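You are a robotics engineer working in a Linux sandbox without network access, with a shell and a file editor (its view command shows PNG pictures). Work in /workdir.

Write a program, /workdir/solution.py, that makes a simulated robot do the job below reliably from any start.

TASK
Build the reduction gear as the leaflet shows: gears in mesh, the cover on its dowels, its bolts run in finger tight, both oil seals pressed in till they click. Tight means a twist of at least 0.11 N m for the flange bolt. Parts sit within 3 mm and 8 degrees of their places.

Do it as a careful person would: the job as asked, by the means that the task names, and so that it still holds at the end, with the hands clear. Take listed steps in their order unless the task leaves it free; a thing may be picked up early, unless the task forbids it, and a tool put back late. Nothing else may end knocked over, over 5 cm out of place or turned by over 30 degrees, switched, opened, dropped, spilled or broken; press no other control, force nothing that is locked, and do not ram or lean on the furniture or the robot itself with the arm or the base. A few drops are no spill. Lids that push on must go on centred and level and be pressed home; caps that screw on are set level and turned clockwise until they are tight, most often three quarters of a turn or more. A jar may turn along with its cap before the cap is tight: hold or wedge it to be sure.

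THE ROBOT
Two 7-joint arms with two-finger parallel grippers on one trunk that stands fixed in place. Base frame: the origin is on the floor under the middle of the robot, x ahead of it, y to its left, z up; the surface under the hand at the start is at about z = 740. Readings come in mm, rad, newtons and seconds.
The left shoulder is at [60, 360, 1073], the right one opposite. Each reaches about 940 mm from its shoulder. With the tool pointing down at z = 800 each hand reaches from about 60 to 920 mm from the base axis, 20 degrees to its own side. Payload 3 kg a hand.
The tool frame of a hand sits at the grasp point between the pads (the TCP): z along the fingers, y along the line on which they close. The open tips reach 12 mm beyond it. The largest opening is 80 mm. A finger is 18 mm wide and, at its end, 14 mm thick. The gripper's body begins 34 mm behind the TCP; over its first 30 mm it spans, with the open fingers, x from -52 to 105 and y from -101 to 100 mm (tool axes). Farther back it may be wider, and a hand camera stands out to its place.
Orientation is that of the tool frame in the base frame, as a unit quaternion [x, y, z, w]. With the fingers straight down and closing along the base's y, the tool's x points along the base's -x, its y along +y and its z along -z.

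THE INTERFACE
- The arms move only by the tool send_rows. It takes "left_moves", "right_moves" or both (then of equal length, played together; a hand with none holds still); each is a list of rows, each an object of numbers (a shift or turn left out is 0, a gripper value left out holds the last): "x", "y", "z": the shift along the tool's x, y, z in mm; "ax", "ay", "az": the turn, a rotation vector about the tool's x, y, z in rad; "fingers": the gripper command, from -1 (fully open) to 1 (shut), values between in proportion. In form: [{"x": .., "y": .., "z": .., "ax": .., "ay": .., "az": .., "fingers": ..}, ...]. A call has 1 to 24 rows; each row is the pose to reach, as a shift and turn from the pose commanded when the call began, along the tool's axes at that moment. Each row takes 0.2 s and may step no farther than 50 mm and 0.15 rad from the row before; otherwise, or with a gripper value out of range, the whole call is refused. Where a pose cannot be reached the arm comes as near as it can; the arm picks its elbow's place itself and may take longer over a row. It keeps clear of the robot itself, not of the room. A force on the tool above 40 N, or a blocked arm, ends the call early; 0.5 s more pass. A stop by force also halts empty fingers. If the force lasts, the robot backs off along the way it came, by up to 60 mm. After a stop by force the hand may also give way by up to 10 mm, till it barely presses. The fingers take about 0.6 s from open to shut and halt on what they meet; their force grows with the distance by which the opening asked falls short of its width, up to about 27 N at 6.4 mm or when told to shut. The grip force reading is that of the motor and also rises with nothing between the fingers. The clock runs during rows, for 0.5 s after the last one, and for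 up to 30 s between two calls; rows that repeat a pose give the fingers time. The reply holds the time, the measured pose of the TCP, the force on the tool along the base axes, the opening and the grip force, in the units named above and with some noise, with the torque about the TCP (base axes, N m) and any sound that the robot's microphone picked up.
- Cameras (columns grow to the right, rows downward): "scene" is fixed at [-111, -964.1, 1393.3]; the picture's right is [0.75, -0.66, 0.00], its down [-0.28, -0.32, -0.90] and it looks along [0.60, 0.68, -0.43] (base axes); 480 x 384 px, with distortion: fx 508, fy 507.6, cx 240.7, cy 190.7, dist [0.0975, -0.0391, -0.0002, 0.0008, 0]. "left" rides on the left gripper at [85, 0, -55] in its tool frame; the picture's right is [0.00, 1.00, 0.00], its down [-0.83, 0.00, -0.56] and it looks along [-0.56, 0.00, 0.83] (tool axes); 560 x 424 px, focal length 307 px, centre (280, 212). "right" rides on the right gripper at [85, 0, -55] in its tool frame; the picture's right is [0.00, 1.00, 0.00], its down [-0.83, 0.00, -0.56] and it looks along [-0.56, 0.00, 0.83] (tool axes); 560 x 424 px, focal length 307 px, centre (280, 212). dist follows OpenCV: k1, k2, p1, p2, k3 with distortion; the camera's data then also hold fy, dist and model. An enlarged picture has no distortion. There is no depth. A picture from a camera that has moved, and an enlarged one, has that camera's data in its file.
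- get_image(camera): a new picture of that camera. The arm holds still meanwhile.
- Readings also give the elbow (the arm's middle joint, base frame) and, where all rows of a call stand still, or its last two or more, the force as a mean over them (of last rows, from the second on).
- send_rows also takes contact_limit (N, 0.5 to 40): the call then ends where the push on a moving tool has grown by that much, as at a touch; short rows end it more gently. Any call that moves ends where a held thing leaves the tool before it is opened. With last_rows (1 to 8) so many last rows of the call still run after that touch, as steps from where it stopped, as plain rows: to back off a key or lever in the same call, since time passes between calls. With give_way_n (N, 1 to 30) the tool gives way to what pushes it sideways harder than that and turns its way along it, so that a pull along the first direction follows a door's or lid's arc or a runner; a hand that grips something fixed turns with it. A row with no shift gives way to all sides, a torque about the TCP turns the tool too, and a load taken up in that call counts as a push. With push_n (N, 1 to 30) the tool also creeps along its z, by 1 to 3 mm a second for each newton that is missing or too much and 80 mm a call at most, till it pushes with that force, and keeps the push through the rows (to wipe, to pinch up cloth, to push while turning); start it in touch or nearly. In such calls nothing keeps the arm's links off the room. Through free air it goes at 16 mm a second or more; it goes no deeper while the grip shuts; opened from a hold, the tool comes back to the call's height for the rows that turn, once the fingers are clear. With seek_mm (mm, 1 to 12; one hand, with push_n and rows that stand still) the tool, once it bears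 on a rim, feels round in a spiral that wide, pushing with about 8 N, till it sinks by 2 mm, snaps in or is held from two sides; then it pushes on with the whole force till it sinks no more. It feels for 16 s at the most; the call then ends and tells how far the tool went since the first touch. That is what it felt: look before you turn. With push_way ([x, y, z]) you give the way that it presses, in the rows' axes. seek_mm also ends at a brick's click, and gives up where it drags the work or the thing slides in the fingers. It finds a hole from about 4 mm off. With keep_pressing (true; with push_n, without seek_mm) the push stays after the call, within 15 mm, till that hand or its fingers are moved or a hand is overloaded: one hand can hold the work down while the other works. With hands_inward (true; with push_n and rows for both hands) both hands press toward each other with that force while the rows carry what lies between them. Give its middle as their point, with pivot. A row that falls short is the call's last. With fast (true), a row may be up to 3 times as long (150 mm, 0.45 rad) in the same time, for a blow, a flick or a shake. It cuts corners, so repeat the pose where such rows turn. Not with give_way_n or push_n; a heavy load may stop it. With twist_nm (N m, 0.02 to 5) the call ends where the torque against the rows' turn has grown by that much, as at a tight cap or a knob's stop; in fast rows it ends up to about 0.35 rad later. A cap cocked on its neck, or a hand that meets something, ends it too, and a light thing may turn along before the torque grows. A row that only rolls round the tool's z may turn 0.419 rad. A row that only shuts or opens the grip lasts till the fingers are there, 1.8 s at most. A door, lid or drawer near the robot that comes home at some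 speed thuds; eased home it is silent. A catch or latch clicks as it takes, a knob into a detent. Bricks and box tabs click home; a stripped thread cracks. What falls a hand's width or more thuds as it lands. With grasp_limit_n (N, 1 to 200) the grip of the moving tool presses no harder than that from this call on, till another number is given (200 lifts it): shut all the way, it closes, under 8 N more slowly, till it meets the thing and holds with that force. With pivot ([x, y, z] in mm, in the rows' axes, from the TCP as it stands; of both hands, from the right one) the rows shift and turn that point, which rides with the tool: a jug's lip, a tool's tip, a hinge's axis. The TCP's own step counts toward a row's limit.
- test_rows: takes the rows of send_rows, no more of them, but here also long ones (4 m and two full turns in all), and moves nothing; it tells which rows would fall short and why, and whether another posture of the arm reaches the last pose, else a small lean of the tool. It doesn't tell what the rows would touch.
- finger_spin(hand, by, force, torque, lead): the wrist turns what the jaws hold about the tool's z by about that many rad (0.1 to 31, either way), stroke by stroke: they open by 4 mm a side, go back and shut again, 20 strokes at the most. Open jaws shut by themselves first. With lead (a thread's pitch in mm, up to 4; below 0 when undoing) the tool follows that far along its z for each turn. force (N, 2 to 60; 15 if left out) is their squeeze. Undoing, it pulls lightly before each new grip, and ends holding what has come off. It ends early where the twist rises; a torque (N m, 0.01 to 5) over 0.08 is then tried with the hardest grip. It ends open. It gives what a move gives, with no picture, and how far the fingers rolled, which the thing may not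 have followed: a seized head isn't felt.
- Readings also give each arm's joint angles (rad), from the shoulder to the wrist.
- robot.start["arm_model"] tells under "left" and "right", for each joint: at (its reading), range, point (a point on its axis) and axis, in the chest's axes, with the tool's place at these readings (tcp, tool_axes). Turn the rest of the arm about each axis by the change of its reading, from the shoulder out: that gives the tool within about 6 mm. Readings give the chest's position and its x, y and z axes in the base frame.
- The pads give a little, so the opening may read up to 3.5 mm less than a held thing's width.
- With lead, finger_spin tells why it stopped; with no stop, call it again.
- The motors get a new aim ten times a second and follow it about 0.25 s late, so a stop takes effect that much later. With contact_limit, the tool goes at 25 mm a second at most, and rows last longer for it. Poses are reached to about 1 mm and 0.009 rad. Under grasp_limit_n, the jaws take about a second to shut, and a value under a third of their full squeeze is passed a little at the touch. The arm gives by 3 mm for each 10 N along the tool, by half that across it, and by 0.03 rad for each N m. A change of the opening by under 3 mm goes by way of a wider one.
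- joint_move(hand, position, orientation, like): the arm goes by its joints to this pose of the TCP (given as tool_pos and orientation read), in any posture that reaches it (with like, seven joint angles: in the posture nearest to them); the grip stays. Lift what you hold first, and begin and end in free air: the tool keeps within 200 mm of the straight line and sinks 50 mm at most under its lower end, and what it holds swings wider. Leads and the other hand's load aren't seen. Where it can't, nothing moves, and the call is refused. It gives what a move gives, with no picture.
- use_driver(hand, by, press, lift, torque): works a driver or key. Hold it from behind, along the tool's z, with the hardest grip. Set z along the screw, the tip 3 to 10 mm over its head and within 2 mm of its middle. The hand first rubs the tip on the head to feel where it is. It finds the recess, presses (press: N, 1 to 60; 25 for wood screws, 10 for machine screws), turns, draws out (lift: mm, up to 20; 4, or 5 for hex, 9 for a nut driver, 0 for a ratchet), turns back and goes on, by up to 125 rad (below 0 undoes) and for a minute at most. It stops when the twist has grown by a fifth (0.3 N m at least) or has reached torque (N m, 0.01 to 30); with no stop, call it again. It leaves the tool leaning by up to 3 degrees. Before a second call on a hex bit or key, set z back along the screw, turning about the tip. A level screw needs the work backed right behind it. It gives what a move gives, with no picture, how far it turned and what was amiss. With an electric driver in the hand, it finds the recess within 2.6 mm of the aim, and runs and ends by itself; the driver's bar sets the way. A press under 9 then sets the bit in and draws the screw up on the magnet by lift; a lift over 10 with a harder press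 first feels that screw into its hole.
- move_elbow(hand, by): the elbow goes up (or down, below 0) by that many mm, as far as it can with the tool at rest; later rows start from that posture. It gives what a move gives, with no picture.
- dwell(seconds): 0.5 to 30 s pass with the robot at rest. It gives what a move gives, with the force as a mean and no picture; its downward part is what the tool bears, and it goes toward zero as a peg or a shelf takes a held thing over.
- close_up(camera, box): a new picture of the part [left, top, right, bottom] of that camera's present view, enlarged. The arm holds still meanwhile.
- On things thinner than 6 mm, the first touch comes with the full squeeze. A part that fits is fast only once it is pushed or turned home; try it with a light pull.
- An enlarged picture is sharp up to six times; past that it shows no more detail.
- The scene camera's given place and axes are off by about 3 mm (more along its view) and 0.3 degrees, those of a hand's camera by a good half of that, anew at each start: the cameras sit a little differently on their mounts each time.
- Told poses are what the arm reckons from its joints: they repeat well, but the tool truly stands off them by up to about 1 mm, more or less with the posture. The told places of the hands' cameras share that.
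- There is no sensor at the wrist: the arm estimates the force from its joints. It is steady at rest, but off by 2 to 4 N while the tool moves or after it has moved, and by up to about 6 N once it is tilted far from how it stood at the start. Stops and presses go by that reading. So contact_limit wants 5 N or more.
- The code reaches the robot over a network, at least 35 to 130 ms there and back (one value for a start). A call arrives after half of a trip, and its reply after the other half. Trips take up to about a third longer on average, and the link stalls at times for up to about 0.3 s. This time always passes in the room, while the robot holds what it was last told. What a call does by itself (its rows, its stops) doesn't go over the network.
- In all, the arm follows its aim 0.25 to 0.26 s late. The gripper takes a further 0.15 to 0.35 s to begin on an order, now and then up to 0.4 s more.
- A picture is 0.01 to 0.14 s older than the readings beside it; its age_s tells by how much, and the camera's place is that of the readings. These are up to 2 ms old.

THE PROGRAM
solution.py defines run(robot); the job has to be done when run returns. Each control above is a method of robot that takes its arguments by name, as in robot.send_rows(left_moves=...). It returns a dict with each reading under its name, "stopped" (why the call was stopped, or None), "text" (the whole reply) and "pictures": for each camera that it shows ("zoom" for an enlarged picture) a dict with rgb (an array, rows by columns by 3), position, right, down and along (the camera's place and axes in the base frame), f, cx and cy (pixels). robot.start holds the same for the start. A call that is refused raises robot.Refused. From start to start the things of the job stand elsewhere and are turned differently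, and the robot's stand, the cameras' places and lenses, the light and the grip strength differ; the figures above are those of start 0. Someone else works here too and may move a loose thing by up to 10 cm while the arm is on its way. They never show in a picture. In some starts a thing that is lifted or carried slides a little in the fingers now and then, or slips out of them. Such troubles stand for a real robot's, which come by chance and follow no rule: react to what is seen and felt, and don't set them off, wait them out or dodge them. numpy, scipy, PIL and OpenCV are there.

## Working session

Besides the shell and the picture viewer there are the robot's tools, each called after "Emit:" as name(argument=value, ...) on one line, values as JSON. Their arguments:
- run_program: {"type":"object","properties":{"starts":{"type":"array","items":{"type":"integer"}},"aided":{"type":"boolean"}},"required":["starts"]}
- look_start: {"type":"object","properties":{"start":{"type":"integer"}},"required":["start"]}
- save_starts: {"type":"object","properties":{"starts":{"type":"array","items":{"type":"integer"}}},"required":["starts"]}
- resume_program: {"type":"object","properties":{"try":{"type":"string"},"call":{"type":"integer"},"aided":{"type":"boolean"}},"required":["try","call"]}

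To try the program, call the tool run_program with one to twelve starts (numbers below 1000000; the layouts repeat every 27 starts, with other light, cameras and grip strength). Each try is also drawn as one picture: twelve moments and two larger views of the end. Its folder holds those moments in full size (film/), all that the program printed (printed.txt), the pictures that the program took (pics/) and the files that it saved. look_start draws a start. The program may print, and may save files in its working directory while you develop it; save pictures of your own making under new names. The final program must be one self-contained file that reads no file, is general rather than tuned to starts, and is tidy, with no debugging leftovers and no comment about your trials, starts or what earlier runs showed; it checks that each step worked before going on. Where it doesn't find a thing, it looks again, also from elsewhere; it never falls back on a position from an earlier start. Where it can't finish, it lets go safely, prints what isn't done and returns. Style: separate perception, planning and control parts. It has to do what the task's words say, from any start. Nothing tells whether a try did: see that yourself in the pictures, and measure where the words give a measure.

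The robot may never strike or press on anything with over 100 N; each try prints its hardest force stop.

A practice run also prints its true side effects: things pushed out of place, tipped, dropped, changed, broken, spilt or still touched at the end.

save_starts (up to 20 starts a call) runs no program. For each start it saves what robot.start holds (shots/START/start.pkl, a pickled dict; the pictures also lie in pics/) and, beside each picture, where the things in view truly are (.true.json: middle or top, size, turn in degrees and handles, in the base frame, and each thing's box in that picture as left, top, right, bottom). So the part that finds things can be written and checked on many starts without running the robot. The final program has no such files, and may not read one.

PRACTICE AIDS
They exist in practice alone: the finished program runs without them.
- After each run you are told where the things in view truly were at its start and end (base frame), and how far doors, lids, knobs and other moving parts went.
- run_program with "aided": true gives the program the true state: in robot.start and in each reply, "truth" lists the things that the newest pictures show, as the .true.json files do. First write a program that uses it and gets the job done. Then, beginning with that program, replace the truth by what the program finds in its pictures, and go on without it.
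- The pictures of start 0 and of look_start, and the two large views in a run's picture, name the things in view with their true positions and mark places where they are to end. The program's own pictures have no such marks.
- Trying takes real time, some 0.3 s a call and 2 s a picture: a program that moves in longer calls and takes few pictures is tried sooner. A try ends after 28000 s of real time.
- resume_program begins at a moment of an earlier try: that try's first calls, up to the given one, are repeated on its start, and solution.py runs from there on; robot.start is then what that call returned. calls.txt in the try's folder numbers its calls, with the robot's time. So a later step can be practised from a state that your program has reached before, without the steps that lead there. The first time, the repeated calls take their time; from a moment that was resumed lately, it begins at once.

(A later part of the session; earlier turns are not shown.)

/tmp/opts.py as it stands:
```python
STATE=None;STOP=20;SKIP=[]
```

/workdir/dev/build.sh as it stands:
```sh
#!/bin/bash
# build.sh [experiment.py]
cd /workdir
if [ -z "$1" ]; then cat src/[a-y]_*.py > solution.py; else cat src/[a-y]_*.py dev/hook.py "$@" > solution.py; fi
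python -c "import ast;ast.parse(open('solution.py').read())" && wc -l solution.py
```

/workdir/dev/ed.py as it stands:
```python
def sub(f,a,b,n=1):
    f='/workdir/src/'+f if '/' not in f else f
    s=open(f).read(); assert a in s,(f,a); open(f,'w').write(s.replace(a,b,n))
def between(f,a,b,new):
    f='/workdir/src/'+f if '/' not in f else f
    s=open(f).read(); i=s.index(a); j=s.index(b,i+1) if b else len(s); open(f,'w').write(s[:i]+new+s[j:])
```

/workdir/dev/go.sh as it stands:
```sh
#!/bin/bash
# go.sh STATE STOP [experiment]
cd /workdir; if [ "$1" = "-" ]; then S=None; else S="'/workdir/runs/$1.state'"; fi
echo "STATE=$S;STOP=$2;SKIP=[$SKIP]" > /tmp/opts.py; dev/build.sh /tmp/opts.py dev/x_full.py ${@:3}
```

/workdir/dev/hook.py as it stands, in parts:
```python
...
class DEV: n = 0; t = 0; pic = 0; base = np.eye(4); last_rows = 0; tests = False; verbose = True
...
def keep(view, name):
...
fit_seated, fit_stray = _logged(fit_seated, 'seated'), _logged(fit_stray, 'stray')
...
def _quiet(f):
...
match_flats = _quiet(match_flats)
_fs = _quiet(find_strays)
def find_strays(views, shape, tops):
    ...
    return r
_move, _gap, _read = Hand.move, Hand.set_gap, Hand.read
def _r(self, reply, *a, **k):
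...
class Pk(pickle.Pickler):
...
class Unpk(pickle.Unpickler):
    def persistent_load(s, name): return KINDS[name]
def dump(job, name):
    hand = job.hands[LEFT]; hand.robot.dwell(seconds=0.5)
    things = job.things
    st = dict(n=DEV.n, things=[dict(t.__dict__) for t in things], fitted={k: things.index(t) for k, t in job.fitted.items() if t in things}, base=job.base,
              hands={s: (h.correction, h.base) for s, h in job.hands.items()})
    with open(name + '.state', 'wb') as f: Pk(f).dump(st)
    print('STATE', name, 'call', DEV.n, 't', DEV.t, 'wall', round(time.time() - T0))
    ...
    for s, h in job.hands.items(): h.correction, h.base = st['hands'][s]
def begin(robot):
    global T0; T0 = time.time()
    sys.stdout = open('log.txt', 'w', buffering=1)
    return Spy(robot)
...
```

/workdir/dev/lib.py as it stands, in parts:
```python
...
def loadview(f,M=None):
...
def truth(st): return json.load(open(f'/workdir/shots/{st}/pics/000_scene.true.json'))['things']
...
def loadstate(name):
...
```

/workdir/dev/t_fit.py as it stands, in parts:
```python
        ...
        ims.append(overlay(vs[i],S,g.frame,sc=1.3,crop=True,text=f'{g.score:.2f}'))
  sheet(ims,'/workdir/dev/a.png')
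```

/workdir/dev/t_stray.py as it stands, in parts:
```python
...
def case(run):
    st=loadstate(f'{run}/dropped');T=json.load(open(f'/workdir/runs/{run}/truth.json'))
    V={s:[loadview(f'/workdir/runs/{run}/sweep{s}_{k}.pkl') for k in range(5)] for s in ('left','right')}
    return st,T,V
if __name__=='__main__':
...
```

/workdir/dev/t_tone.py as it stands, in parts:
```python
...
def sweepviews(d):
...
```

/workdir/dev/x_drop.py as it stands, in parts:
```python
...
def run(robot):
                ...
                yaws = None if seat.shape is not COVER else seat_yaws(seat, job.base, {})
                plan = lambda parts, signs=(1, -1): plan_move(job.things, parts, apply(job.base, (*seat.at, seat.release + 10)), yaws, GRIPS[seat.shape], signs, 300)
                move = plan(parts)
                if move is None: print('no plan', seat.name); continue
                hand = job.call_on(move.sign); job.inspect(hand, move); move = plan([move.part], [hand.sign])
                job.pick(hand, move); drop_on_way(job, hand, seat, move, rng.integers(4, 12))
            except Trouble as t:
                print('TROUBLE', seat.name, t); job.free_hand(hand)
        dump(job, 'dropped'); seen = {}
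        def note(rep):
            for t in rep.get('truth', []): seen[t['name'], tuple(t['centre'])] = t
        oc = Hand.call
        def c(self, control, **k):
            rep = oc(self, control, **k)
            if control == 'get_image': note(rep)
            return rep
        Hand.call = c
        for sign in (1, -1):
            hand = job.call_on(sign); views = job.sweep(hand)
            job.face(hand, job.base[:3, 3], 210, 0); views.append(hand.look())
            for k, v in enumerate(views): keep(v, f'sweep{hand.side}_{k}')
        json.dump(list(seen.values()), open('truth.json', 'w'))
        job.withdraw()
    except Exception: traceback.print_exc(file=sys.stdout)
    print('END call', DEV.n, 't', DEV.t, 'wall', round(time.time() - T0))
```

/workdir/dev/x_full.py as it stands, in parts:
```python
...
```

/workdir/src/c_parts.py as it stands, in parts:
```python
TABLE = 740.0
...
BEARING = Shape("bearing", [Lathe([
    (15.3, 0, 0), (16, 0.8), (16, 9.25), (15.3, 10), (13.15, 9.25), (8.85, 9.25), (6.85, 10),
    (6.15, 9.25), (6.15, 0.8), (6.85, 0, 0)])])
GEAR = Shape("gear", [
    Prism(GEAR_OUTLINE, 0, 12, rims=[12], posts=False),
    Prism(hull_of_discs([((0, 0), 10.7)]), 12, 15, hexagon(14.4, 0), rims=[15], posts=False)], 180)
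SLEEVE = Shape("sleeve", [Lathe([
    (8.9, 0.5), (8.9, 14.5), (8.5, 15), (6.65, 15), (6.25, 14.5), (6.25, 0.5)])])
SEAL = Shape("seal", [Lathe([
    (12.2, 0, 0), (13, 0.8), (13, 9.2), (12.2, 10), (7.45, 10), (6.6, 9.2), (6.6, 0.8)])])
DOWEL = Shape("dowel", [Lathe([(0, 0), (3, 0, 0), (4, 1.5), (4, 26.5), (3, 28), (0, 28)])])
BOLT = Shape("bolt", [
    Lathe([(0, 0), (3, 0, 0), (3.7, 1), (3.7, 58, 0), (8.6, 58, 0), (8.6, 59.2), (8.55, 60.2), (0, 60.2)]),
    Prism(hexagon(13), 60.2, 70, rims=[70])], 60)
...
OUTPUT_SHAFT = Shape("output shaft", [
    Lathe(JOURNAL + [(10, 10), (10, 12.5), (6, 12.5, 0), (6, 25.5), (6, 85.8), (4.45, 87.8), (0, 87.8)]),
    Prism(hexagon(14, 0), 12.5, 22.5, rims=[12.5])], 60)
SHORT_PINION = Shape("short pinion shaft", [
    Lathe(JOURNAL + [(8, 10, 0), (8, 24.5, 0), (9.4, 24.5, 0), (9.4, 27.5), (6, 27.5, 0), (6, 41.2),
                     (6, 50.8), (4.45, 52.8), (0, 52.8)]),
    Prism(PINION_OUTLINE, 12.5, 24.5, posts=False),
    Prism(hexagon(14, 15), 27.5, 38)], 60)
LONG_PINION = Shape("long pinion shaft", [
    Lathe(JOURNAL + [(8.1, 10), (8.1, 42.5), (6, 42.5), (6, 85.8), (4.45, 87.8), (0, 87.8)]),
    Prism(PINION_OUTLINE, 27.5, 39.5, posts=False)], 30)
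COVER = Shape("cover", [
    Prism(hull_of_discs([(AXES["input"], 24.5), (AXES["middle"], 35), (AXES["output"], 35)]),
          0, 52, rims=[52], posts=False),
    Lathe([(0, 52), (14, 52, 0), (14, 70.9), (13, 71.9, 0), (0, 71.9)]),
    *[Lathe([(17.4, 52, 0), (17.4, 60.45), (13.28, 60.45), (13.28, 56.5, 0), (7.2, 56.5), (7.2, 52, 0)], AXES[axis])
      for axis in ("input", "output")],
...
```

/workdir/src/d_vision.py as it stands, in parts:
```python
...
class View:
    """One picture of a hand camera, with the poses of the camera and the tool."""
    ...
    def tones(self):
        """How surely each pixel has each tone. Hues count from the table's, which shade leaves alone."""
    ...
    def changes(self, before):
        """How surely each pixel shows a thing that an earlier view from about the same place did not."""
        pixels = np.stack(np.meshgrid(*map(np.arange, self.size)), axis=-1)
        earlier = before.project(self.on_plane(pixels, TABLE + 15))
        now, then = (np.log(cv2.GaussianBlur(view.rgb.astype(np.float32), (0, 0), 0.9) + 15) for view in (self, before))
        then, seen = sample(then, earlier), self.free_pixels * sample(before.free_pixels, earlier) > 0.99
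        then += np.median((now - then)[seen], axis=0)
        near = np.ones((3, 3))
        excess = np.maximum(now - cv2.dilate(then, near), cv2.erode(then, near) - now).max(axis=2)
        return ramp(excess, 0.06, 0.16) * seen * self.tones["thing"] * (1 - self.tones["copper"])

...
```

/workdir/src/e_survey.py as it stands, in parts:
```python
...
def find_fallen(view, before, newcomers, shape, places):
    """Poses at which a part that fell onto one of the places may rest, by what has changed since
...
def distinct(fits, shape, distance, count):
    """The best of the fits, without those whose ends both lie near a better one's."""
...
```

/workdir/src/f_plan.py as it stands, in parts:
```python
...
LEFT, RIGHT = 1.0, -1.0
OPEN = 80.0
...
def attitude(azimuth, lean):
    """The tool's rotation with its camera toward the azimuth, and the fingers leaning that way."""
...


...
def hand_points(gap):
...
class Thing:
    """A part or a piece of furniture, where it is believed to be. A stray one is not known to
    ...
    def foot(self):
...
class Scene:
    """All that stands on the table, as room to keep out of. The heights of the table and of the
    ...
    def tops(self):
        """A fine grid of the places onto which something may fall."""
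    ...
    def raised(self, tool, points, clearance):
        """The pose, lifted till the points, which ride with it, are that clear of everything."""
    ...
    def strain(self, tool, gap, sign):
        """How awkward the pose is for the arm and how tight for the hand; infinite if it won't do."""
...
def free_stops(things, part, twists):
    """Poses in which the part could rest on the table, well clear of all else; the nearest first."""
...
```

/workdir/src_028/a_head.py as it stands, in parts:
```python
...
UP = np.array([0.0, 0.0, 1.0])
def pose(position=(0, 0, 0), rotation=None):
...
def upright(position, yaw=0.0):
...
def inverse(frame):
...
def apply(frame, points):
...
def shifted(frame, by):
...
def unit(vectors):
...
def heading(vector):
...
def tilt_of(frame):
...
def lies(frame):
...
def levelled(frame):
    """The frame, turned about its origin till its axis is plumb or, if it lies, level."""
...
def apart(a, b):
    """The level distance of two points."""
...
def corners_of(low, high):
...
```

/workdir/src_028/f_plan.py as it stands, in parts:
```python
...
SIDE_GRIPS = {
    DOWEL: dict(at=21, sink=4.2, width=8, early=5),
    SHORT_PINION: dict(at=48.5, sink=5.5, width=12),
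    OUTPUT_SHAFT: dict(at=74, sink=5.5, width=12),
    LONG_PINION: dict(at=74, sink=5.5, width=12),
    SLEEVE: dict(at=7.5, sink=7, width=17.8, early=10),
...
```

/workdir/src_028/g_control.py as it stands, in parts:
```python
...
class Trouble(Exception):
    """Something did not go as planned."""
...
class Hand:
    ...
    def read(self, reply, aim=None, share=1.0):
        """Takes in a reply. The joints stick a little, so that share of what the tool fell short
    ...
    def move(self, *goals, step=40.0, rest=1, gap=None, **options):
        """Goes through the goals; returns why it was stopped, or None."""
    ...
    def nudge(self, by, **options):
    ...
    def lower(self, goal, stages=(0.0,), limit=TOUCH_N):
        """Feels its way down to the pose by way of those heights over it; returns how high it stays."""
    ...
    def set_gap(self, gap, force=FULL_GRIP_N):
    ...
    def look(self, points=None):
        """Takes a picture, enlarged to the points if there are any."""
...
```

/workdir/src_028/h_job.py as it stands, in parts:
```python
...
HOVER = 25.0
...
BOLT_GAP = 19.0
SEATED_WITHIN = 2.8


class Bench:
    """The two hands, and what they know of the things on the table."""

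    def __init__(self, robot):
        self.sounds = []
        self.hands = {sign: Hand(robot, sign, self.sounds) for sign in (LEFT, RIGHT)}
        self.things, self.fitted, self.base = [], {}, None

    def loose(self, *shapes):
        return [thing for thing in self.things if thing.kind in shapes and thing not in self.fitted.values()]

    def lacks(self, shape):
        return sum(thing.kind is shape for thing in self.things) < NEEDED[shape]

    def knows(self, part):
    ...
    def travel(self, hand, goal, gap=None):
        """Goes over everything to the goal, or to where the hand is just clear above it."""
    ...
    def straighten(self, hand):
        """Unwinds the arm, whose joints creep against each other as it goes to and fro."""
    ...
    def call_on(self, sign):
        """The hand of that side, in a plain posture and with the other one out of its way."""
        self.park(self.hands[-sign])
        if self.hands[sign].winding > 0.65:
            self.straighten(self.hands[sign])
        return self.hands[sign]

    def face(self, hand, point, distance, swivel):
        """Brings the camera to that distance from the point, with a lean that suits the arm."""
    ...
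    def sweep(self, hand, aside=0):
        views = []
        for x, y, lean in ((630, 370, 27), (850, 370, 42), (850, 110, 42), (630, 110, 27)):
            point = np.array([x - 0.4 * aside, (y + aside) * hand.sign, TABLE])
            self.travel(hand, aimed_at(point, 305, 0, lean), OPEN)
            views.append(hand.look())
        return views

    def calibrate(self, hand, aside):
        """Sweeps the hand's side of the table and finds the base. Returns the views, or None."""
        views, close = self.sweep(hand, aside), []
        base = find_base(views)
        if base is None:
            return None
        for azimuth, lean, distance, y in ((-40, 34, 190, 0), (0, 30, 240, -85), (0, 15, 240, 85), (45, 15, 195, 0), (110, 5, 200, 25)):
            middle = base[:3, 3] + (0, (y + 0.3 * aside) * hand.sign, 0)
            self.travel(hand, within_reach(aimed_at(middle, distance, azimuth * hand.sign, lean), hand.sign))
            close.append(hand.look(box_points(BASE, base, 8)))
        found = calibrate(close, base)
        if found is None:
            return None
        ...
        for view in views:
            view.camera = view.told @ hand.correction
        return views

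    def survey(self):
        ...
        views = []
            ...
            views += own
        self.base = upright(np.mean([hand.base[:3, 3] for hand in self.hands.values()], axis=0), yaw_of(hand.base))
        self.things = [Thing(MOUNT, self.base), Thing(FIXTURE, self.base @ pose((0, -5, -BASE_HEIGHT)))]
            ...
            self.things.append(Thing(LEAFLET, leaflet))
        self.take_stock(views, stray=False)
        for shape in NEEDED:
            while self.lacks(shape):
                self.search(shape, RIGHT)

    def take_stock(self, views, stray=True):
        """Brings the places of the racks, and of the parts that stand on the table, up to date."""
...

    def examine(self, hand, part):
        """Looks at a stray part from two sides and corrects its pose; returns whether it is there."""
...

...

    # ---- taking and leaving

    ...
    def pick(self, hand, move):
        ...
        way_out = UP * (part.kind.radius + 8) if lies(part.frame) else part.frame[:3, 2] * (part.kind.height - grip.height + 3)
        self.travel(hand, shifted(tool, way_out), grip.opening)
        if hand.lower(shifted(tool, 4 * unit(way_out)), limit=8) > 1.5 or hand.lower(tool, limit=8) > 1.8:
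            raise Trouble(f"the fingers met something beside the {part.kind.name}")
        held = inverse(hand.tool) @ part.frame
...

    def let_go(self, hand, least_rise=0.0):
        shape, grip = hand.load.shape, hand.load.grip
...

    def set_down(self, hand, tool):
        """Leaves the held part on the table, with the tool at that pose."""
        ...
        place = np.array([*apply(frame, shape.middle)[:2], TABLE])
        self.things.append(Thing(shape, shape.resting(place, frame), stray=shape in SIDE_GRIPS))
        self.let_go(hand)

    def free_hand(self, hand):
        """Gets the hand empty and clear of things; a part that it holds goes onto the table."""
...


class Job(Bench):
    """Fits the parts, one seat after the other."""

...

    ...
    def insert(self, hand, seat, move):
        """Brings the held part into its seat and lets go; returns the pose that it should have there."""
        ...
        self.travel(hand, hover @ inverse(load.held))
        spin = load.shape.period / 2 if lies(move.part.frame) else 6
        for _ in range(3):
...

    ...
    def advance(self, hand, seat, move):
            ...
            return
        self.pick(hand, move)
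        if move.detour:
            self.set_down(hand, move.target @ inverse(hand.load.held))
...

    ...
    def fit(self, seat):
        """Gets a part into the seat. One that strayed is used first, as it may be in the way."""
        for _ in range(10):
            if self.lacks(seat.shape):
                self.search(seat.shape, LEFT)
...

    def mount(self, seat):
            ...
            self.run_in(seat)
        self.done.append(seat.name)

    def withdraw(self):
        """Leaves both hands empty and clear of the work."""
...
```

```bash
cd /workdir && cat > /tmp/e1.py <<'EOF'
import sys; sys.path.insert(0,'/workdir/dev')
from ed import *
H='h_job.py'
sub(H,'''SEATED_WITHIN = 2.8

''','''SEATED_WITHIN = 2.8
ONE_PLACE = 25.0


class Memory:
    """A view, and where the known things were when it was taken."""

    def __init__(self, view, things):
        self.view, self.feet = view, {thing: thing.foot.copy() for thing in things}

    def newcomers(self, things, view):
        """The things that are bound to show as changes in a later view."""
        aside = apart(view.eye, self.view.eye) > 10
        return [thing for thing in things if thing not in self.feet or apart(thing.foot, self.feet[thing]) > 6
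                or (aside and isinstance(thing.kind, Shape))]

''')
sub(H,'''        self.things, self.fitted, self.base = [], {}, None
''','''        self.things, self.fitted, self.memories = [], {}, {}
        self.base, self.active = None, None
''')
sub(H,'''        if self.hands[sign].winding > 0.65:
            self.straighten(self.hands[sign])
        return self.hands[sign]
''','''        self.active = self.hands[sign]
        if self.active.winding > 0.65:
            self.straighten(self.active)
        return self.active
''')
sub(H,'''    def calibrate(self, hand, aside):
''','''    def overview(self, hand, aside=0):
        self.face(hand, hand.base[:3, 3], 250, abs(aside) + aside / 3)
        return hand.look()

    def calibrate(self, hand, aside):
''')
sub(H,'''            view.camera = view.told @ hand.correction
        return views
''','''            view.camera = view.told @ hand.correction
        return views + [self.overview(hand)]
''')
between(H,'''        views = []
        for hand in self.hands.values():
            hand.move(pose((540''','''        self.base = upright(''','''        seen = {}
        for hand in self.hands.values():
            hand.move(pose((540, 330 * hand.sign, TABLE + 270), attitude(90 * hand.sign, 10)))
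        for sign in self.hands:
            hand = self.call_on(sign)
            seen[sign] = self.calibrate(hand, 0) or self.calibrate(hand, -50)
            if seen[sign] is None:
                raise Trouble(f"the {hand.side} camera does not make out the base")
        views = seen[LEFT] + seen[RIGHT]
''')
sub(H,'''        self.take_stock(views, stray=False)
''','''        self.take_stock(views, stray=False)
        self.memories = {sign: [Memory(view, self.things) for view in own] for sign, own in seen.items()}
''')
between(H,'''    def examine(self, hand, part):''','''    # ---- taking and leaving''','''    def examine(self, hand, part, guesses=()):
        """Looks at a stray part from two sides and corrects its pose, which may also be one of the
        guesses nearby. Returns whether it is there."""
        shape, views = part.kind, []
        for swivel in (0, 75):
            self.face(hand, part.middle, 140 + shape.size, swivel)
            views.append(hand.look(part.middle + corners_of(-np.ones(3), np.ones(3)) * (shape.size + 14)))
        near = [guess for guess in guesses if guess is not part.frame and apart(apply(guess, shape.middle), part.middle) < ONE_PLACE]
        fit = fit_stray(views, shape, [part.frame] + near[:4])
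        part.frame = levelled(fit.frame) if tilt_of(fit.frame) < 2.5 else fit.frame
        if shape is GEAR:
            part.frame = match_flats(views[0], shape, part.frame)
        return fit.score > 0.45

    def guess_falls(self, hand, views, shape):
        """Poses at which the views suggest a fallen part, the likeliest first."""
        places, fits = Scene(self.things).tops(), []
        for view, memory in zip(views, self.memories[hand.sign]):
            fits += find_fallen(view, memory.view, Scene(memory.newcomers(self.things, view)).corners, shape, places)
        return [fit.frame for fit in distinct(fits, shape, 10, 60)]

    def search(self, shape, first):
        """Looks over the table anew, from ever other places till no part of that shape is lacking."""
        for aside, sign in product((0, -60, 60), (first, -first)):
            hand = self.call_on(sign)
            views = self.sweep(hand, aside) + [self.overview(hand, aside)]
            self.take_stock(views)
            strays = [part for part in self.loose(shape) if part.stray and sign * part.foot[1] > -100]
            self.things = [thing for thing in self.things if thing not in strays]
            guesses, tried = self.guess_falls(hand, views, shape) if self.lacks(shape) else [], []
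            for part in strays + [Thing(shape, guess, stray=True) for guess in guesses]:
                untried = len(tried) < len(strays) + 3 and all(apart(part.middle, place) > ONE_PLACE for place in tried)
                if untried and self.lacks(shape) and not self.knows(part):
                    tried.append(part.middle)
                    if self.examine(hand, part, guesses) and not self.knows(part):
                        self.things.append(part)
            if not self.lacks(shape):
                return
        raise Trouble(f"a {shape.name} is nowhere to be seen")

''')
sub(H,'''        self.travel(hand, shifted(tool, way_out), grip.opening)
''','''        self.travel(hand, shifted(tool, way_out), grip.opening)
        part.misses.append(tool)
''')
sub(H,'''    def let_go(self''','''    def shove(self, hand, move):
        """Pushes the part along with the shut fingers."""
        part, start, push = move.part, move.pick, move.target[:3, 3] - move.part.foot
        self.travel(hand, shifted(start, HOVER * UP), 0)
        part.misses.append(start)
        part.stray = True
        if hand.lower(start, (5, 0), limit=8) < 2:
            hand.move(shifted(start, push + 4 * unit(push)), contact_limit=8, step=5)
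            part.frame = shifted(part.frame, unit(push) * max(apart(hand.place, start[:3, 3]) - 4, 0))
            hand.nudge(-3 * unit(push))
        hand.nudge(HOVER * UP, step=12)

    def let_go(self''')
sub(H,'stray=shape in SIDE_GRIPS','stray=shape.slim')
between(H,'''    def free_hand(self, hand):''','''class Job(Bench)''','''    def put_aside(self, hand):
        """Leaves the held part at the nearest place on the table that has room for the hand."""
        load, scene = hand.load, Scene(self.things)
        stops = free_stops(self.things, Thing(load.shape, hand.tool @ load.held), (0, 30, -30))
        tools = (scene.raised(stop @ inverse(load.held), hand_points(round(load.grip.loose)), 2) for stop in stops)
        tool = next((tool for tool in tools if scene.strain(tool, load.grip.loose, hand.sign) < 60), None)
        if tool is not None:
            self.set_down(hand, tool)

    def free_hand(self, hand):
        """Gets the hand empty and clear of things."""
        for _ in range(3):
            if hand.load is None:
                hand.set_gap(min(max(hand.gap, 12) + 8, OPEN))
                hand.nudge(40 * UP, step=15)
                return
            with suppress(Trouble):
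                self.put_aside(hand)
        raise Trouble(f"the {hand.side} hand finds no room to put its part down")


''')
sub(H,'''spin = load.shape.period / 2 if lies(move.part.frame) else 6''','''spin = load.shape.period / 2 if move.part.stray and load.shape.slim else 6''')
sub(H,'''        self.pick(hand, move)
        if move.detour:''','''        if move.grip is None:
            return self.shove(hand, move)
        self.pick(hand, move)
        if move.detour:''')
sub(H,'for _ in range(10):\n            if self.lacks','for _ in range(14):\n            if self.lacks')
sub(H,'''        self.done.append(seat.name)
''','''        self.done.append(seat.name)
        self.memories[self.active.sign][-1] = Memory(self.overview(self.active), self.things)
''')
# hook
K='/workdir/dev/hook.py'
between(K,'_fs = _quiet(find_strays)','_move, _gap','''_gf = _quiet(Bench.guess_falls)
def _guess(self, hand, views, shape):
    for k, v in enumerate(views): keep(v, f'search{DEV.n:04d}_{k}')
    save_state(self, f'search{DEV.n:04d}')
    t = time.time(); r = _gf(self, hand, views, shape)
    print(f'  search{DEV.n:04d} {hand.side} guesses', len(r), round(time.time() - t), 's', ' | '.join(f'{apply(f, shape.middle).round(0)} t{tilt_of(f):.0f} h{heading(f[:3,2]):.0f}' for f in r[:5]))
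    return r
Bench.guess_falls = _guess
_sh = Bench.shove
def _shove(self, hand, move):
    print(f'  SHOVE {hand.side} {move.part.kind.name} strain {move.strain:.1f} by {move.target[:3,3] - move.part.foot} from {move.pick[:3,3]}'); _sh(self, hand, move)
Bench.shove = _shove
_ps = plan_step
def plan_step(things, loose, parts, *a):
    t = time.time(); r = _ps(things, loose, parts, *a)
    if r is None or time.time() - t > 8: print('  plan_step', 'NONE' if r is None else '', round(time.time() - t), 's')
    return r
''')
between(K,'def dump(job, name):','def begin(robot)','''def save_state(job, name):
    things = job.things
    mem = {s: [({k: v for k, v in dict(m.view.__dict__, _slopes={}, _maps={}).items() if k not in ('tones', 'free_pixels')}, {things.index(t): f for t, f in m.feet.items() if t in things}) for m in ms] for s, ms in job.memories.items()}
    st = dict(n=DEV.n, things=[dict(t.__dict__) for t in things], fitted={k: things.index(t) for k, t in job.fitted.items() if t in things}, base=job.base,
              hands={s: (h.correction, h.base) for s, h in job.hands.items()}, mem=mem)
    with open(name + '.state', 'wb') as f: Pk(f).dump(st)
def dump(job, name):
    job.hands[LEFT].robot.dwell(seconds=0.5); save_state(job, name)
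    print('STATE', name, 'call', DEV.n, 't', DEV.t, 'wall', round(time.time() - T0))
def restore(job, path):
    st = Unpk(open(path, 'rb')).load(); DEV.n = st['n']
    job.things = [Thing(**t) for t in st['things']]; job.fitted = {k: job.things[i] for k, i in st['fitted'].items()}
    job.base = DEV.base = st['base']; job.sounds += ['snap'] * sum('seal' in k for k in job.fitted)
    for s, h in job.hands.items(): h.correction, h.base = st['hands'][s]
    for s, ms in st['mem'].items():
        job.memories[s] = []
        for d, feet in ms:
            v = View.__new__(View); v.__dict__ = d; m = Memory(v, []); m.feet = {job.things[i]: f for i, f in feet.items()}; job.memories[s].append(m)
''')
sub('/workdir/dev/lib.py','''    return st''','''    for s, ms in list(st.get('mem', {}).items()):
        out = []
        for d, feet in ms:
            v = View.__new__(View); v.__dict__ = d; m = Memory(v, []); m.feet = {st['things'][i]: f for i, f in feet.items()}; out.append(m)
        st['mem'][s] = out
    return st''')
EOF
python /tmp/e1.py && python dev/t_names.py; cat dev/t_stray.py; sed -n 1,40p dev/t_tone.py; ls runs/028_start35 | head -60; df -h /workdir | tail -1
```

```text
unused ['run']
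unused local edges {'eye'}
unused local matches {'score'}
longest line 143 lines >120: 34
from lib import *
import time
NAME={'long pinion shaft':LONG_PINION,'short pinion shaft':SHORT_PINION,'output shaft':OUTPUT_SHAFT,'dowel pin':DOWEL,'flange bolt':BOLT,'spacer sleeve':SLEEVE}
def case(run):
    st=loadstate(f'{run}/dropped');T=json.load(open(f'/workdir/runs/{run}/truth.json'))
    V={s:[loadview(f'/workdir/runs/{run}/sweep{s}_{k}.pkl') for k in range(5)] for s in ('left','right')}
    return st,T,V
if __name__=='__main__':
  for run in sys.argv[1:]:
    st,T,V=case(run);sc=Scene(st['things'])
    for name,shape in NAME.items():
        side='left' if 'shaft' in name else 'right'
        t=time.time();F=find_strays(V[side],shape,sc.onto_tops);t=time.time()-t
        tr=[x for x in T if x['name']==name];out=[]
        for x in tr:
            d=[np.linalg.norm(apply(f.frame,shape.middle)-x['centre']) for f in F];k=next((i for i,e in enumerate(d) if e<15),None)
            out.append(f"{x['centre']} t{x['tilt']}: "+('MISS' if k is None else f'#{k} {F[k].score:.2f} d{d[k]:.0f} t{tilt_of(F[k].frame):.0f}'))
        print(run[-2:],name,f'{t:.0f}s',' | '.join(out),'top',[round(f.score,2) for f in F[:4]],flush=True)
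from lib import *
def sweepviews(d):
    fs=sorted(glob.glob(d+'/pics/*_left.png')+glob.glob(d+'/pics/*_right.png'))
    fs=[f for f in fs if not os.path.basename(f).startswith('000')][:8]
    st=loadstate(d.split('runs/')[1]+'/s00')
    return [View(loadpic(f),st['hands'][1.0 if 'left' in f else -1.0][0]) for f in fs],st
def warm(v):
    red, green, blue = np.moveaxis(np.log(cv2.GaussianBlur(v.rgb.astype(np.float32), (0, 0), 0.7) + 5), -1, 0)
    warmth, tint = red - blue, green - (red + blue) / 2
    bare = warmth < np.percentile(warmth, 10) + 0.08
    return warmth - np.median(warmth[bare]), tint - np.median(tint[bare]), green-np.median(green[bare]), np.median(v.rgb[bare],axis=0)
if __name__=='__main__':
  ims=[]
  for n in range(27,35):
    vs,st=sweepviews(f'/workdir/runs/027_start{n}')
    print(n, 'table',warm(vs[5])[3])
    for t in st['things']:
        if t.kind in RACKS or t.kind in (FIXTURE,COVER,GEAR,BEARING):
            b=t.kind.blocks[0]
            if t.kind in RACKS or t.kind is FIXTURE: P=np.array([(sx*(b.half[0]-5),y,b.top) for sx in (-1,1) for y in np.linspace(-b.half[1]+5,b.half[1]-5,9)])
            else: P=ring_edge((0,0),{COVER:22,GEAR:18,BEARING:11}[t.kind],{COVER:52,GEAR:12,BEARING:10}[t.kind])[::4,:3]
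            P=apply(t.frame,P)
            v=min(vs,key=lambda v:apart(v.eye,t.foot));w=warm(v);u=v.project(P)
            if t.kind is BEARING and t is not [a for a in st['things'] if a.kind is BEARING][0]: continue
            print('    ',t.kind.name,[round(float(np.median(sample(a.astype(np.float32),u))),2) for a in w[:3]],end=';')
    print()
    w=warm(vs[4]);ims+=[vs[4].rgb,cv2.applyColorMap((np.clip(w[0]/.8,0,1)*255).astype(np.uint8),cv2.COLORMAP_JET)[...,::-1]] if n in (27,30,33) else []
  sheet(ims,'a.png',1130)
calls.txt
dropped.state
film
film.png
log.txt
pics
printed.txt
s00.state
solution.py
sweepleft_0.pkl
sweepleft_1.pkl
sweepleft_2.pkl
sweepleft_3.pkl
sweepleft_4.pkl
sweepright_0.pkl
sweepright_1.pkl
sweepright_2.pkl
sweepright_3.pkl
sweepright_4.pkl
truth.json
v0040_0.jpg
v0040_0.pkl
v0044_1.jpg
v0044_1.pkl
v0053_2.jpg
v0053_2.pkl
v0062_3.jpg
v0062_3.pkl
v0071_4.jpg
v0071_4.pkl
v0081_5.jpg
v0081_5.pkl
v0091_6.jpg
v0091_6.pkl
v0100_7.jpg
v0100_7.pkl
v0110_8.jpg
v0110_8.pkl
v0120_9.jpg
v0120_9.pkl
/dev/vda        252G  2.9G   79G   4% /
```

```bash
cd /workdir/dev && cat > t_stray.py <<'EOF'
from lib import *
from t_tone import sweepviews
import time
NAME={'long pinion shaft':LONG_PINION,'short pinion shaft':SHORT_PINION,'output shaft':OUTPUT_SHAFT,'dowel pin':DOWEL,'flange bolt':BOLT,'spacer sleeve':SLEEVE}
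for run in sys.argv[1:]:
    st=loadstate(f'{run}/dropped');T=json.load(open(f'/workdir/runs/{run}/truth.json'))
    V=[loadview(f'/workdir/runs/{run}/sweep{s}_{k}.pkl') for s in ('left','right') for k in range(4)]
    R,_=sweepviews(f'/workdir/runs/{run}')
    places=Scene(st['things']).tops()
    for name,shape in NAME.items():
        tr=[x for x in T if x['name']==name and not any(t.kind is shape and apart(t.middle,x['centre'])<8 for t in st['things'])]
        if not tr: continue
        t=time.time();F=[]
        side=range(4) if tr[0]['centre'][1]>0 else range(4,8)
        for k in side: F+=find_fallen(V[k],R[k],[],shape,places)
        F=distinct(F,shape,10,60);t=time.time()-t;out=[]
        for x in tr:
            d=[np.linalg.norm(apply(f.frame,shape.middle)-x['centre']) for f in F];k=next((i for i,e in enumerate(d) if e<15),None)
            out.append(f"{x['centre']} t{x['tilt']}: "+('MISS' if k is None else f'#{k} {F[k].score:.2f} d{d[k]:.0f} t{tilt_of(F[k].frame):.0f}'))
        print(run[-2:],name,f'{t:.0f}s',' | '.join(out),'top',[round(float(f.score),2) for f in F[:4]],flush=True)
EOF
(python t_stray.py 028_start35 028_start36 028_start38 > /tmp/a.txt 2>&1 &) ; python t_stray.py 028_start39 028_start40; sleep 45; cat /tmp/a.txt
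```

```text
39 long pinion shaft 32s [851.0, 126.0, 752.0] t99: #0 0.60 d3 t112 top [0.6, 0.59, 0.59, 0.57]
39 short pinion shaft 25s [786.0, 24.0, 773.0] t95: #2 0.54 d8 t112 top [0.56, 0.55, 0.54, 0.54]
39 output shaft 26s [784.0, 153.0, 757.0] t77: #9 0.61 d10 t68 top [0.69, 0.66, 0.66, 0.64]
39 dowel pin 18s [781.0, 65.0, 778.0] t0: MISS | [661.0, -45.0, 744.0] t90: #17 0.70 d3 t112 top [0.84, 0.79, 0.77, 0.77]
39 flange bolt 16s [778.0, -107.0, 761.0] t65: #0 0.72 d2 t68 top [0.72, 0.71, 0.7, 0.68]
39 spacer sleeve 15s [756.0, -103.0, 757.0] t0: MISS top [0.73, 0.68, 0.68, 0.67]
40 long pinion shaft 22s [637.0, 120.0, 753.0] t99: #2 0.53 d2 t68 top [0.63, 0.54, 0.53, 0.51]
40 short pinion shaft 18s [863.0, 101.0, 761.0] t113: #1 0.60 d13 t42 top [0.62, 0.6, 0.58, 0.53]
40 output shaft 17s [835.0, 104.0, 756.0] t90: #7 0.56 d5 t112 top [0.68, 0.64, 0.63, 0.61]
40 dowel pin 17s [789.0, 34.0, 763.0] t90: #25 0.65 d6 t112 | [714.0, -93.0, 754.0] t90: #6 0.71 d3 t112 top [0.76, 0.74, 0.74, 0.73]
40 flange bolt 15s [787.0, -110.0, 760.0] t64: #10 0.66 d2 t68 top [0.76, 0.75, 0.72, 0.71]
40 spacer sleeve 13s [807.0, -184.0, 747.0] t0: MISS top [0.74, 0.73, 0.71, 0.71]
35 long pinion shaft 29s [786.0, 135.0, 760.0] t95: #2 0.55 d9 t42 top [0.6, 0.58, 0.55, 0.54]
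35 short pinion shaft 19s [785.0, -48.0, 773.0] t93: #2 0.55 d15 t42 top [0.58, 0.56, 0.55, 0.54]
35 output shaft 20s [944.0, 58.0, 748.0] t93: #14 0.57 d3 t90 top [0.66, 0.66, 0.66, 0.63]
35 dowel pin 18s [721.0, 40.0, 754.0] t90: #4 0.73 d1 t112 | [741.0, -22.0, 768.0] t90: MISS top [0.77, 0.75, 0.73, 0.73]
35 flange bolt 24s [785.0, 31.0, 768.0] t90: #9 0.67 d6 t90 | [801.0, -153.0, 750.0] t79: MISS top [0.75, 0.72, 0.7, 0.7]
35 spacer sleeve 12s [654.0, -403.0, 747.0] t0: MISS top [0.82, 0.75, 0.74, 0.71]
36 long pinion shaft 24s [786.0, 31.0, 772.0] t98: #0 0.57 d11 t112 top [0.57, 0.56, 0.54, 0.53]
36 short pinion shaft 20s [871.0, 218.0, 752.0] t106: #0 0.58 d4 t68 top [0.58, 0.58, 0.56, 0.55]
36 output shaft 21s [840.0, 106.0, 756.0] t90: #7 0.59 d5 t112 top [0.69, 0.61, 0.61, 0.6]
36 dowel pin 17s [756.0, 31.0, 773.0] t20: MISS | [719.0, -40.0, 754.0] t90: #6 0.74 d1 t112 top [0.78, 0.75, 0.75, 0.75]
36 flange bolt 21s [845.0, 46.0, 757.0] t85: #28 0.59 d10 t42 top [0.79, 0.78, 0.75, 0.71]
36 spacer sleeve 8s [763.0, -209.0, 781.0] t180: MISS top [0.69, 0.69, 0.67, 0.67]
38 long pinion shaft 28s [632.0, 90.0, 753.0] t99: #5 0.48 d4 t42 top [0.57, 0.53, 0.51, 0.5]
```

```bash
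cd /workdir && python - <<'EOF'
import json
T=json.load(open('runs/028_start39/truth.json'))
for t in T[:30]: print({k:v for k,v in t.items() if k not in('box',)})
EOF
grep -h "STATE dropped" runs/028_*/log.txt; tail -3 runs/028_start39/calls.txt
```

```text
{'name': 'shaft bearing', 'centre': [646.0, 81.0, 745.0], 'size': [32.0, 32.0, 10.0], 'yaw': -72.0, 'tilt': 0, 'foot_top_z': [740.0, 750.0]}
{'name': 'shaft bearing', 'centre': [681.0, 163.0, 745.0], 'size': [32.0, 32.0, 10.0], 'yaw': -105.0, 'tilt': 0, 'foot_top_z': [740.0, 750.0]}
{'name': 'shaft bearing', 'centre': [617.0, 212.0, 745.0], 'size': [32.0, 32.0, 10.0], 'yaw': -106.0, 'tilt': 0, 'foot_top_z': [740.0, 750.0]}
{'name': 'shaft bearing', 'centre': [727.0, 220.0, 745.0], 'size': [32.0, 32.0, 10.0], 'yaw': -92.0, 'tilt': 0, 'foot_top_z': [740.0, 750.0]}
{'name': 'shaft bearing', 'centre': [593.0, 307.0, 745.0], 'size': [32.0, 32.0, 10.0], 'yaw': -119.0, 'tilt': 0, 'foot_top_z': [740.0, 750.0]}
{'name': 'shaft bearing', 'centre': [659.0, 304.0, 745.0], 'size': [32.0, 32.0, 10.0], 'yaw': -111.0, 'tilt': 0, 'foot_top_z': [740.0, 750.0]}
{'name': 'long pinion shaft', 'centre': [851.0, 126.0, 752.0], 'size': [27.0, 27.0, 88.0], 'yaw': 62.0, 'tilt': 99, 'foot_top_z': [727.0, 777.0]}
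{'name': 'short pinion shaft', 'centre': [786.0, 24.0, 773.0], 'size': [27.0, 27.0, 53.0], 'yaw': 127.0, 'tilt': 95, 'foot_top_z': [753.0, 792.0]}
{'name': 'output shaft', 'centre': [784.0, 153.0, 757.0], 'size': [20.0, 20.0, 88.0], 'yaw': -25.0, 'tilt': 77, 'foot_top_z': [734.0, 780.0]}
{'name': 'large gear', 'centre': [712.0, 431.0, 747.0], 'size': [56.0, 55.0, 15.0], 'yaw': -82.0, 'tilt': 0, 'foot_top_z': [740.0, 755.0]}
{'name': 'large gear', 'centre': [811.0, 433.0, 747.0], 'size': [56.0, 55.0, 15.0], 'yaw': -120.0, 'tilt': 0, 'foot_top_z': [740.0, 755.0]}
{'name': 'spacer sleeve', 'centre': [756.0, -103.0, 757.0], 'size': [18.0, 18.0, 15.0], 'yaw': -151.0, 'tilt': 0, 'foot_top_z': [750.0, 765.0]}
{'name': 'gear cover', 'centre': [894.0, -242.0, 776.0], 'size': [173.0, 100.0, 72.0], 'yaw': -86.0, 'tilt': 0, 'foot_top_z': [740.0, 812.0]}
{'name': 'dowel pin', 'centre': [781.0, 65.0, 778.0], 'size': [8.0, 8.0, 28.0], 'yaw': -70.0, 'tilt': 0, 'foot_top_z': [764.0, 792.0]}
{'name': 'dowel pin', 'centre': [661.0, -45.0, 744.0], 'size': [8.0, 8.0, 28.0], 'yaw': -173.0, 'tilt': 90, 'foot_top_z': [739.0, 749.0]}
{'name': 'flange bolt', 'centre': [778.0, -107.0, 761.0], 'size': [17.0, 17.0, 70.0], 'yaw': -122.0, 'tilt': 65, 'foot_top_z': [737.0, 786.0]}
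STATE dropped call 128 t 217.2 wall 300
STATE dropped call 130 t 220.8 wall 302
STATE dropped call 128 t 213.1 wall 273
STATE dropped call 128 t 218.3 wall 302
STATE dropped call 133 t 236.7 wall 317
149 246.5 s send_rows
150 246.5 s get_image
151 249.9 s send_rows
```

```bash
cd /workdir && python - <<'EOF'
import sys; sys.path.insert(0,'/workdir/dev')
from ed import *
sub('d_vision.py','''* self.tones["thing"] * (1 - self.tones["copper"])''','''* self.tones["thing"] * np.maximum(1 - self.tones["copper"], self.tones["brass"])''')
sub('/workdir/dev/hook.py',"for s, ms in st['mem'].items():","for s, ms in st.get('mem', {}).items():")
EOF
cat > dev/x_close.py <<'EOF'
import json
NAME={'long pinion shaft':LONG_PINION,'short pinion shaft':SHORT_PINION,'output shaft':OUTPUT_SHAFT,'dowel pin':DOWEL,'flange bolt':BOLT,'spacer sleeve':SLEEVE,'oil seal':SEAL,'shaft bearing':BEARING,'large gear':GEAR,'gear cover':COVER}
def run(robot):
    robot = begin(robot); rng = np.random.default_rng(1)
    try:
        job = Job(robot); restore(job, STATE); DEV.verbose = False
        T = json.load(open(os.path.dirname(STATE) + '/truth.json')); out = []; seen = set()
        for t in T:
            shape = NAME.get(t['name'])
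            if shape is None: continue
            known = any(x.kind is shape and apart(x.middle, t['centre']) < 12 for x in job.things)
            if known and (shape.slim or shape in seen): continue
            seen.add(shape)
            c = np.array(t['centre']) + rng.uniform(-5, 5, 3)
            hand = job.call_on(LEFT if c[1] > -20 else RIGHT)
            for k, swivel in enumerate((0, 75)):
                job.face(hand, c, 140 + shape.size, swivel)
                keep(hand.look(c + corners_of(-np.ones(3), np.ones(3)) * (shape.size + 14)), f'close{len(out)}_{k}')
            out.append(dict(t, shape=shape.name, aim=c.tolist()))
        json.dump(out, open('close.json', 'w'))
    except Exception: traceback.print_exc(file=sys.stdout)
    print('END call', DEV.n, 't', DEV.t, 'wall', round(time.time() - T0))
EOF
dev/go.sh 028_start39/dropped 20 dev/x_close.py; grep "STATE dropped" runs/028_*/log.txt
```

```text
2393 solution.py
runs/028_start35/log.txt:STATE dropped call 128 t 217.2 wall 300
runs/028_start36/log.txt:STATE dropped call 130 t 220.8 wall 302
runs/028_start38/log.txt:STATE dropped call 128 t 213.1 wall 273
runs/028_start39/log.txt:STATE dropped call 128 t 218.3 wall 302
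runs/028_start40/log.txt:STATE dropped call 133 t 236.7 wall 317
```

```bash
cd /workdir && python - <<'EOF'
s=open('dev/x_close.py').read()
s=s.replace("    robot = begin(robot);","    STATE = '/workdir/runs/028_start%d/dropped.state' % min({217.2:35,220.8:36,213.1:38,218.3:39,236.7:40}.items(), key=lambda kv: abs(kv[0]-robot.start['time_s']))[1]\n    robot = begin(robot); print(STATE, DEV.t);")
open('dev/x_close.py','w').write(s)
EOF
dev/go.sh - 20 dev/x_close.py
```

```text
2394 solution.py
```

Emit:
resume_program(try="028_start39", call=128)

```text
start 39: the program ran to its end; ended at 306 s after 46 calls; force stops 0; side effects: none; picture: runs/029_start39/film.png
truly, at the start (base frame, mm): shaft bearing middle [646.0, 81.0, 745.0], turned -72.0 degrees; shaft bearing middle [681.0, 163.0, 745.0], turned -105.0 degrees; shaft bearing middle [617.0, 212.0, 745.0], turned -106.0 degrees; shaft bearing middle [727.0, 220.0, 745.0], turned -92.0 degrees; shaft bearing middle [593.0, 307.0, 745.0], turned -119.0 degrees; shaft bearing middle [659.0, 304.0, 745.0], turned -111.0 degrees; long pinion shaft middle [869.0, 298.0, 788.0], turned -111.0 degrees; short pinion shaft middle [824.0, 183.0, 771.0], turned -111.0 degrees; output shaft middle [846.0, 241.0, 788.0], turned -111.0 degrees; large gear middle [712.0, 431.0, 747.0], turned -82.0 degrees; large gear middle [811.0, 433.0, 747.0], turned -120.0 degrees; spacer sleeve middle [720.0, -325.0, 747.0], turned -121.0 degrees; gear cover middle [894.0, -242.0, 776.0], turned -86.0 degrees; dowel pin middle [639.0, -72.0, 758.0], turned -77.0 degrees; dowel pin middle [649.0, -115.0, 758.0], turned -77.0 degrees; flange bolt middle [760.0, -176.0, 779.0], turned -95.0 degrees
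truly, at the end (base frame, mm): shaft bearing middle [646.0, 81.0, 745.0], turned -72.0 degrees; shaft bearing middle [681.0, 163.0, 745.0], turned -105.0 degrees; shaft bearing middle [617.0, 212.0, 745.0], turned -106.0 degrees; shaft bearing middle [727.0, 220.0, 745.0], turned -92.0 degrees; shaft bearing middle [593.0, 307.0, 745.0], turned -119.0 degrees; shaft bearing middle [659.0, 304.0, 745.0], turned -111.0 degrees; long pinion shaft middle [851.0, 126.0, 752.0], turned 62.0 degrees; short pinion shaft middle [786.0, 24.0, 773.0], turned 127.0 degrees; output shaft middle [784.0, 153.0, 757.0], turned -25.0 degrees; large gear middle [712.0, 431.0, 747.0], turned -82.0 degrees; large gear middle [811.0, 433.0, 747.0], turned -120.0 degrees; spacer sleeve middle [756.0, -103.0, 757.0], turned -151.0 degrees; gear cover middle [894.0, -242.0, 776.0], turned -86.0 degrees; dowel pin middle [781.0, 65.0, 778.0], turned -70.0 degrees; dowel pin middle [661.0, -45.0, 744.0], turned -173.0 degrees; flange bolt middle [778.0, -107.0, 761.0], turned -122.0 degrees
```

```bash
cd /workdir && cat runs/029_start39/log.txt | cut -c1-200 && ls runs/029_start39
```

```text
/workdir/runs/028_start39/dropped.state 218.3
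END call 174 t 305.5 wall 84
calls.txt
close.json
close0_0.pkl
close0_1.pkl
close1_0.pkl
close1_1.pkl
close2_0.pkl
close2_1.pkl
close3_0.pkl
close3_1.pkl
close4_0.pkl
close4_1.pkl
close5_0.pkl
close5_1.pkl
close6_0.pkl
close6_1.pkl
close7_0.pkl
close7_1.pkl
close8_0.pkl
close8_1.pkl
close9_0.pkl
close9_1.pkl
film
film.png
log.txt
pics
printed.txt
solution.py
```

Emit:
resume_program(try="028_start35", call=128)

```text
start 35: the program ran to its end; ended at 322 s after 54 calls; force stops 0; side effects: none; picture: runs/030_start35/film.png
truly, at the start (base frame, mm): shaft bearing middle [637.0, 181.0, 745.0], turned -93.0 degrees; shaft bearing middle [624.0, 115.0, 745.0], turned -72.0 degrees; shaft bearing middle [579.0, 235.0, 745.0], turned -105.0 degrees; shaft bearing middle [731.0, 243.0, 745.0], turned -97.0 degrees; shaft bearing middle [670.0, 336.0, 745.0], turned -126.0 degrees; shaft bearing middle [754.0, 175.0, 745.0], turned -53.0 degrees; long pinion shaft middle [856.0, 292.0, 788.0], turned -100.0 degrees; short pinion shaft middle [835.0, 170.0, 771.0], turned -100.0 degrees; output shaft middle [845.0, 231.0, 788.0], turned -100.0 degrees; large gear middle [694.0, 431.0, 747.0], turned -97.0 degrees; large gear middle [876.0, 415.0, 747.0], turned -111.0 degrees; spacer sleeve middle [744.0, -411.0, 747.0], turned -84.0 degrees; gear cover middle [881.0, -250.0, 776.0], turned -71.0 degrees; dowel pin middle [574.0, -99.0, 758.0], turned -71.0 degrees; dowel pin middle [588.0, -141.0, 758.0], turned -71.0 degrees; flange bolt middle [730.0, -216.0, 779.0], turned -86.0 degrees
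truly, at the end (base frame, mm): shaft bearing middle [637.0, 181.0, 745.0], turned -93.0 degrees; shaft bearing middle [624.0, 115.0, 745.0], turned -72.0 degrees; shaft bearing middle [579.0, 235.0, 745.0], turned -105.0 degrees; shaft bearing middle [731.0, 243.0, 745.0], turned -97.0 degrees; shaft bearing middle [670.0, 336.0, 745.0], turned -126.0 degrees; shaft bearing middle [754.0, 175.0, 745.0], turned -53.0 degrees; long pinion shaft middle [786.0, 135.0, 760.0], turned -50.0 degrees; short pinion shaft middle [785.0, -48.0, 773.0], turned 143.0 degrees; output shaft middle [944.0, 58.0, 748.0], turned 163.0 degrees; large gear middle [694.0, 431.0, 747.0], turned -97.0 degrees; large gear middle [876.0, 415.0, 747.0], turned -111.0 degrees; spacer sleeve middle [654.0, -403.0, 747.0], turned -83.0 degrees; gear cover middle [881.0, -250.0, 776.0], turned -71.0 degrees; dowel pin middle [721.0, 40.0, 754.0], turned -128.0 degrees; dowel pin middle [741.0, -22.0, 768.0], turned -48.0 degrees; flange bolt middle [785.0, 31.0, 768.0], turned 12.0 degrees
```

Emit:
resume_program(try="028_start36", call=130)

```text
start 36: the program ran to its end; ended at 314 s after 47 calls; force stops 0; side effects: none; picture: runs/031_start36/film.png
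truly, at the start (base frame, mm): shaft bearing middle [645.0, 170.0, 745.0], turned -102.0 degrees; shaft bearing middle [743.0, 175.0, 745.0], turned -99.0 degrees; shaft bearing middle [573.0, 114.0, 745.0], turned -59.0 degrees; shaft bearing middle [718.0, 236.0, 745.0], turned -96.0 degrees; shaft bearing middle [614.0, 249.0, 745.0], turned -83.0 degrees; shaft bearing middle [685.0, 293.0, 745.0], turned -76.0 degrees; long pinion shaft middle [843.0, 315.0, 788.0], turned -95.0 degrees; short pinion shaft middle [832.0, 192.0, 771.0], turned -95.0 degrees; output shaft middle [838.0, 253.0, 788.0], turned -95.0 degrees; large gear middle [705.0, 438.0, 747.0], turned -108.0 degrees; large gear middle [921.0, 385.0, 747.0], turned -95.0 degrees; spacer sleeve middle [735.0, -378.0, 747.0], turned -112.0 degrees; gear cover middle [876.0, -256.0, 776.0], turned -88.0 degrees; dowel pin middle [654.0, -89.0, 758.0], turned -68.0 degrees; dowel pin middle [670.0, -130.0, 758.0], turned -68.0 degrees; flange bolt middle [742.0, -190.0, 779.0], turned -69.0 degrees
truly, at the end (base frame, mm): shaft bearing middle [645.0, 170.0, 745.0], turned -102.0 degrees; shaft bearing middle [743.0, 175.0, 745.0], turned -99.0 degrees; shaft bearing middle [573.0, 114.0, 745.0], turned -59.0 degrees; shaft bearing middle [718.0, 236.0, 745.0], turned -96.0 degrees; shaft bearing middle [614.0, 249.0, 745.0], turned -83.0 degrees; shaft bearing middle [685.0, 293.0, 745.0], turned -76.0 degrees; long pinion shaft middle [786.0, 31.0, 772.0], turned 22.0 degrees; short pinion shaft middle [871.0, 218.0, 752.0], turned -11.0 degrees; output shaft middle [840.0, 106.0, 756.0], turned 10.0 degrees; large gear middle [705.0, 438.0, 747.0], turned -108.0 degrees; large gear middle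 [921.0, 385.0, 747.0], turned -95.0 degrees; spacer sleeve middle [763.0, -209.0, 781.0], turned 85.0 degrees; gear cover middle [876.0, -256.0, 776.0], turned -88.0 degrees; dowel pin middle [756.0, 31.0, 773.0], turned -57.0 degrees; dowel pin middle [719.0, -40.0, 754.0], turned -66.0 degrees; flange bolt middle [845.0, 46.0, 757.0], turned -160.0 degrees
```

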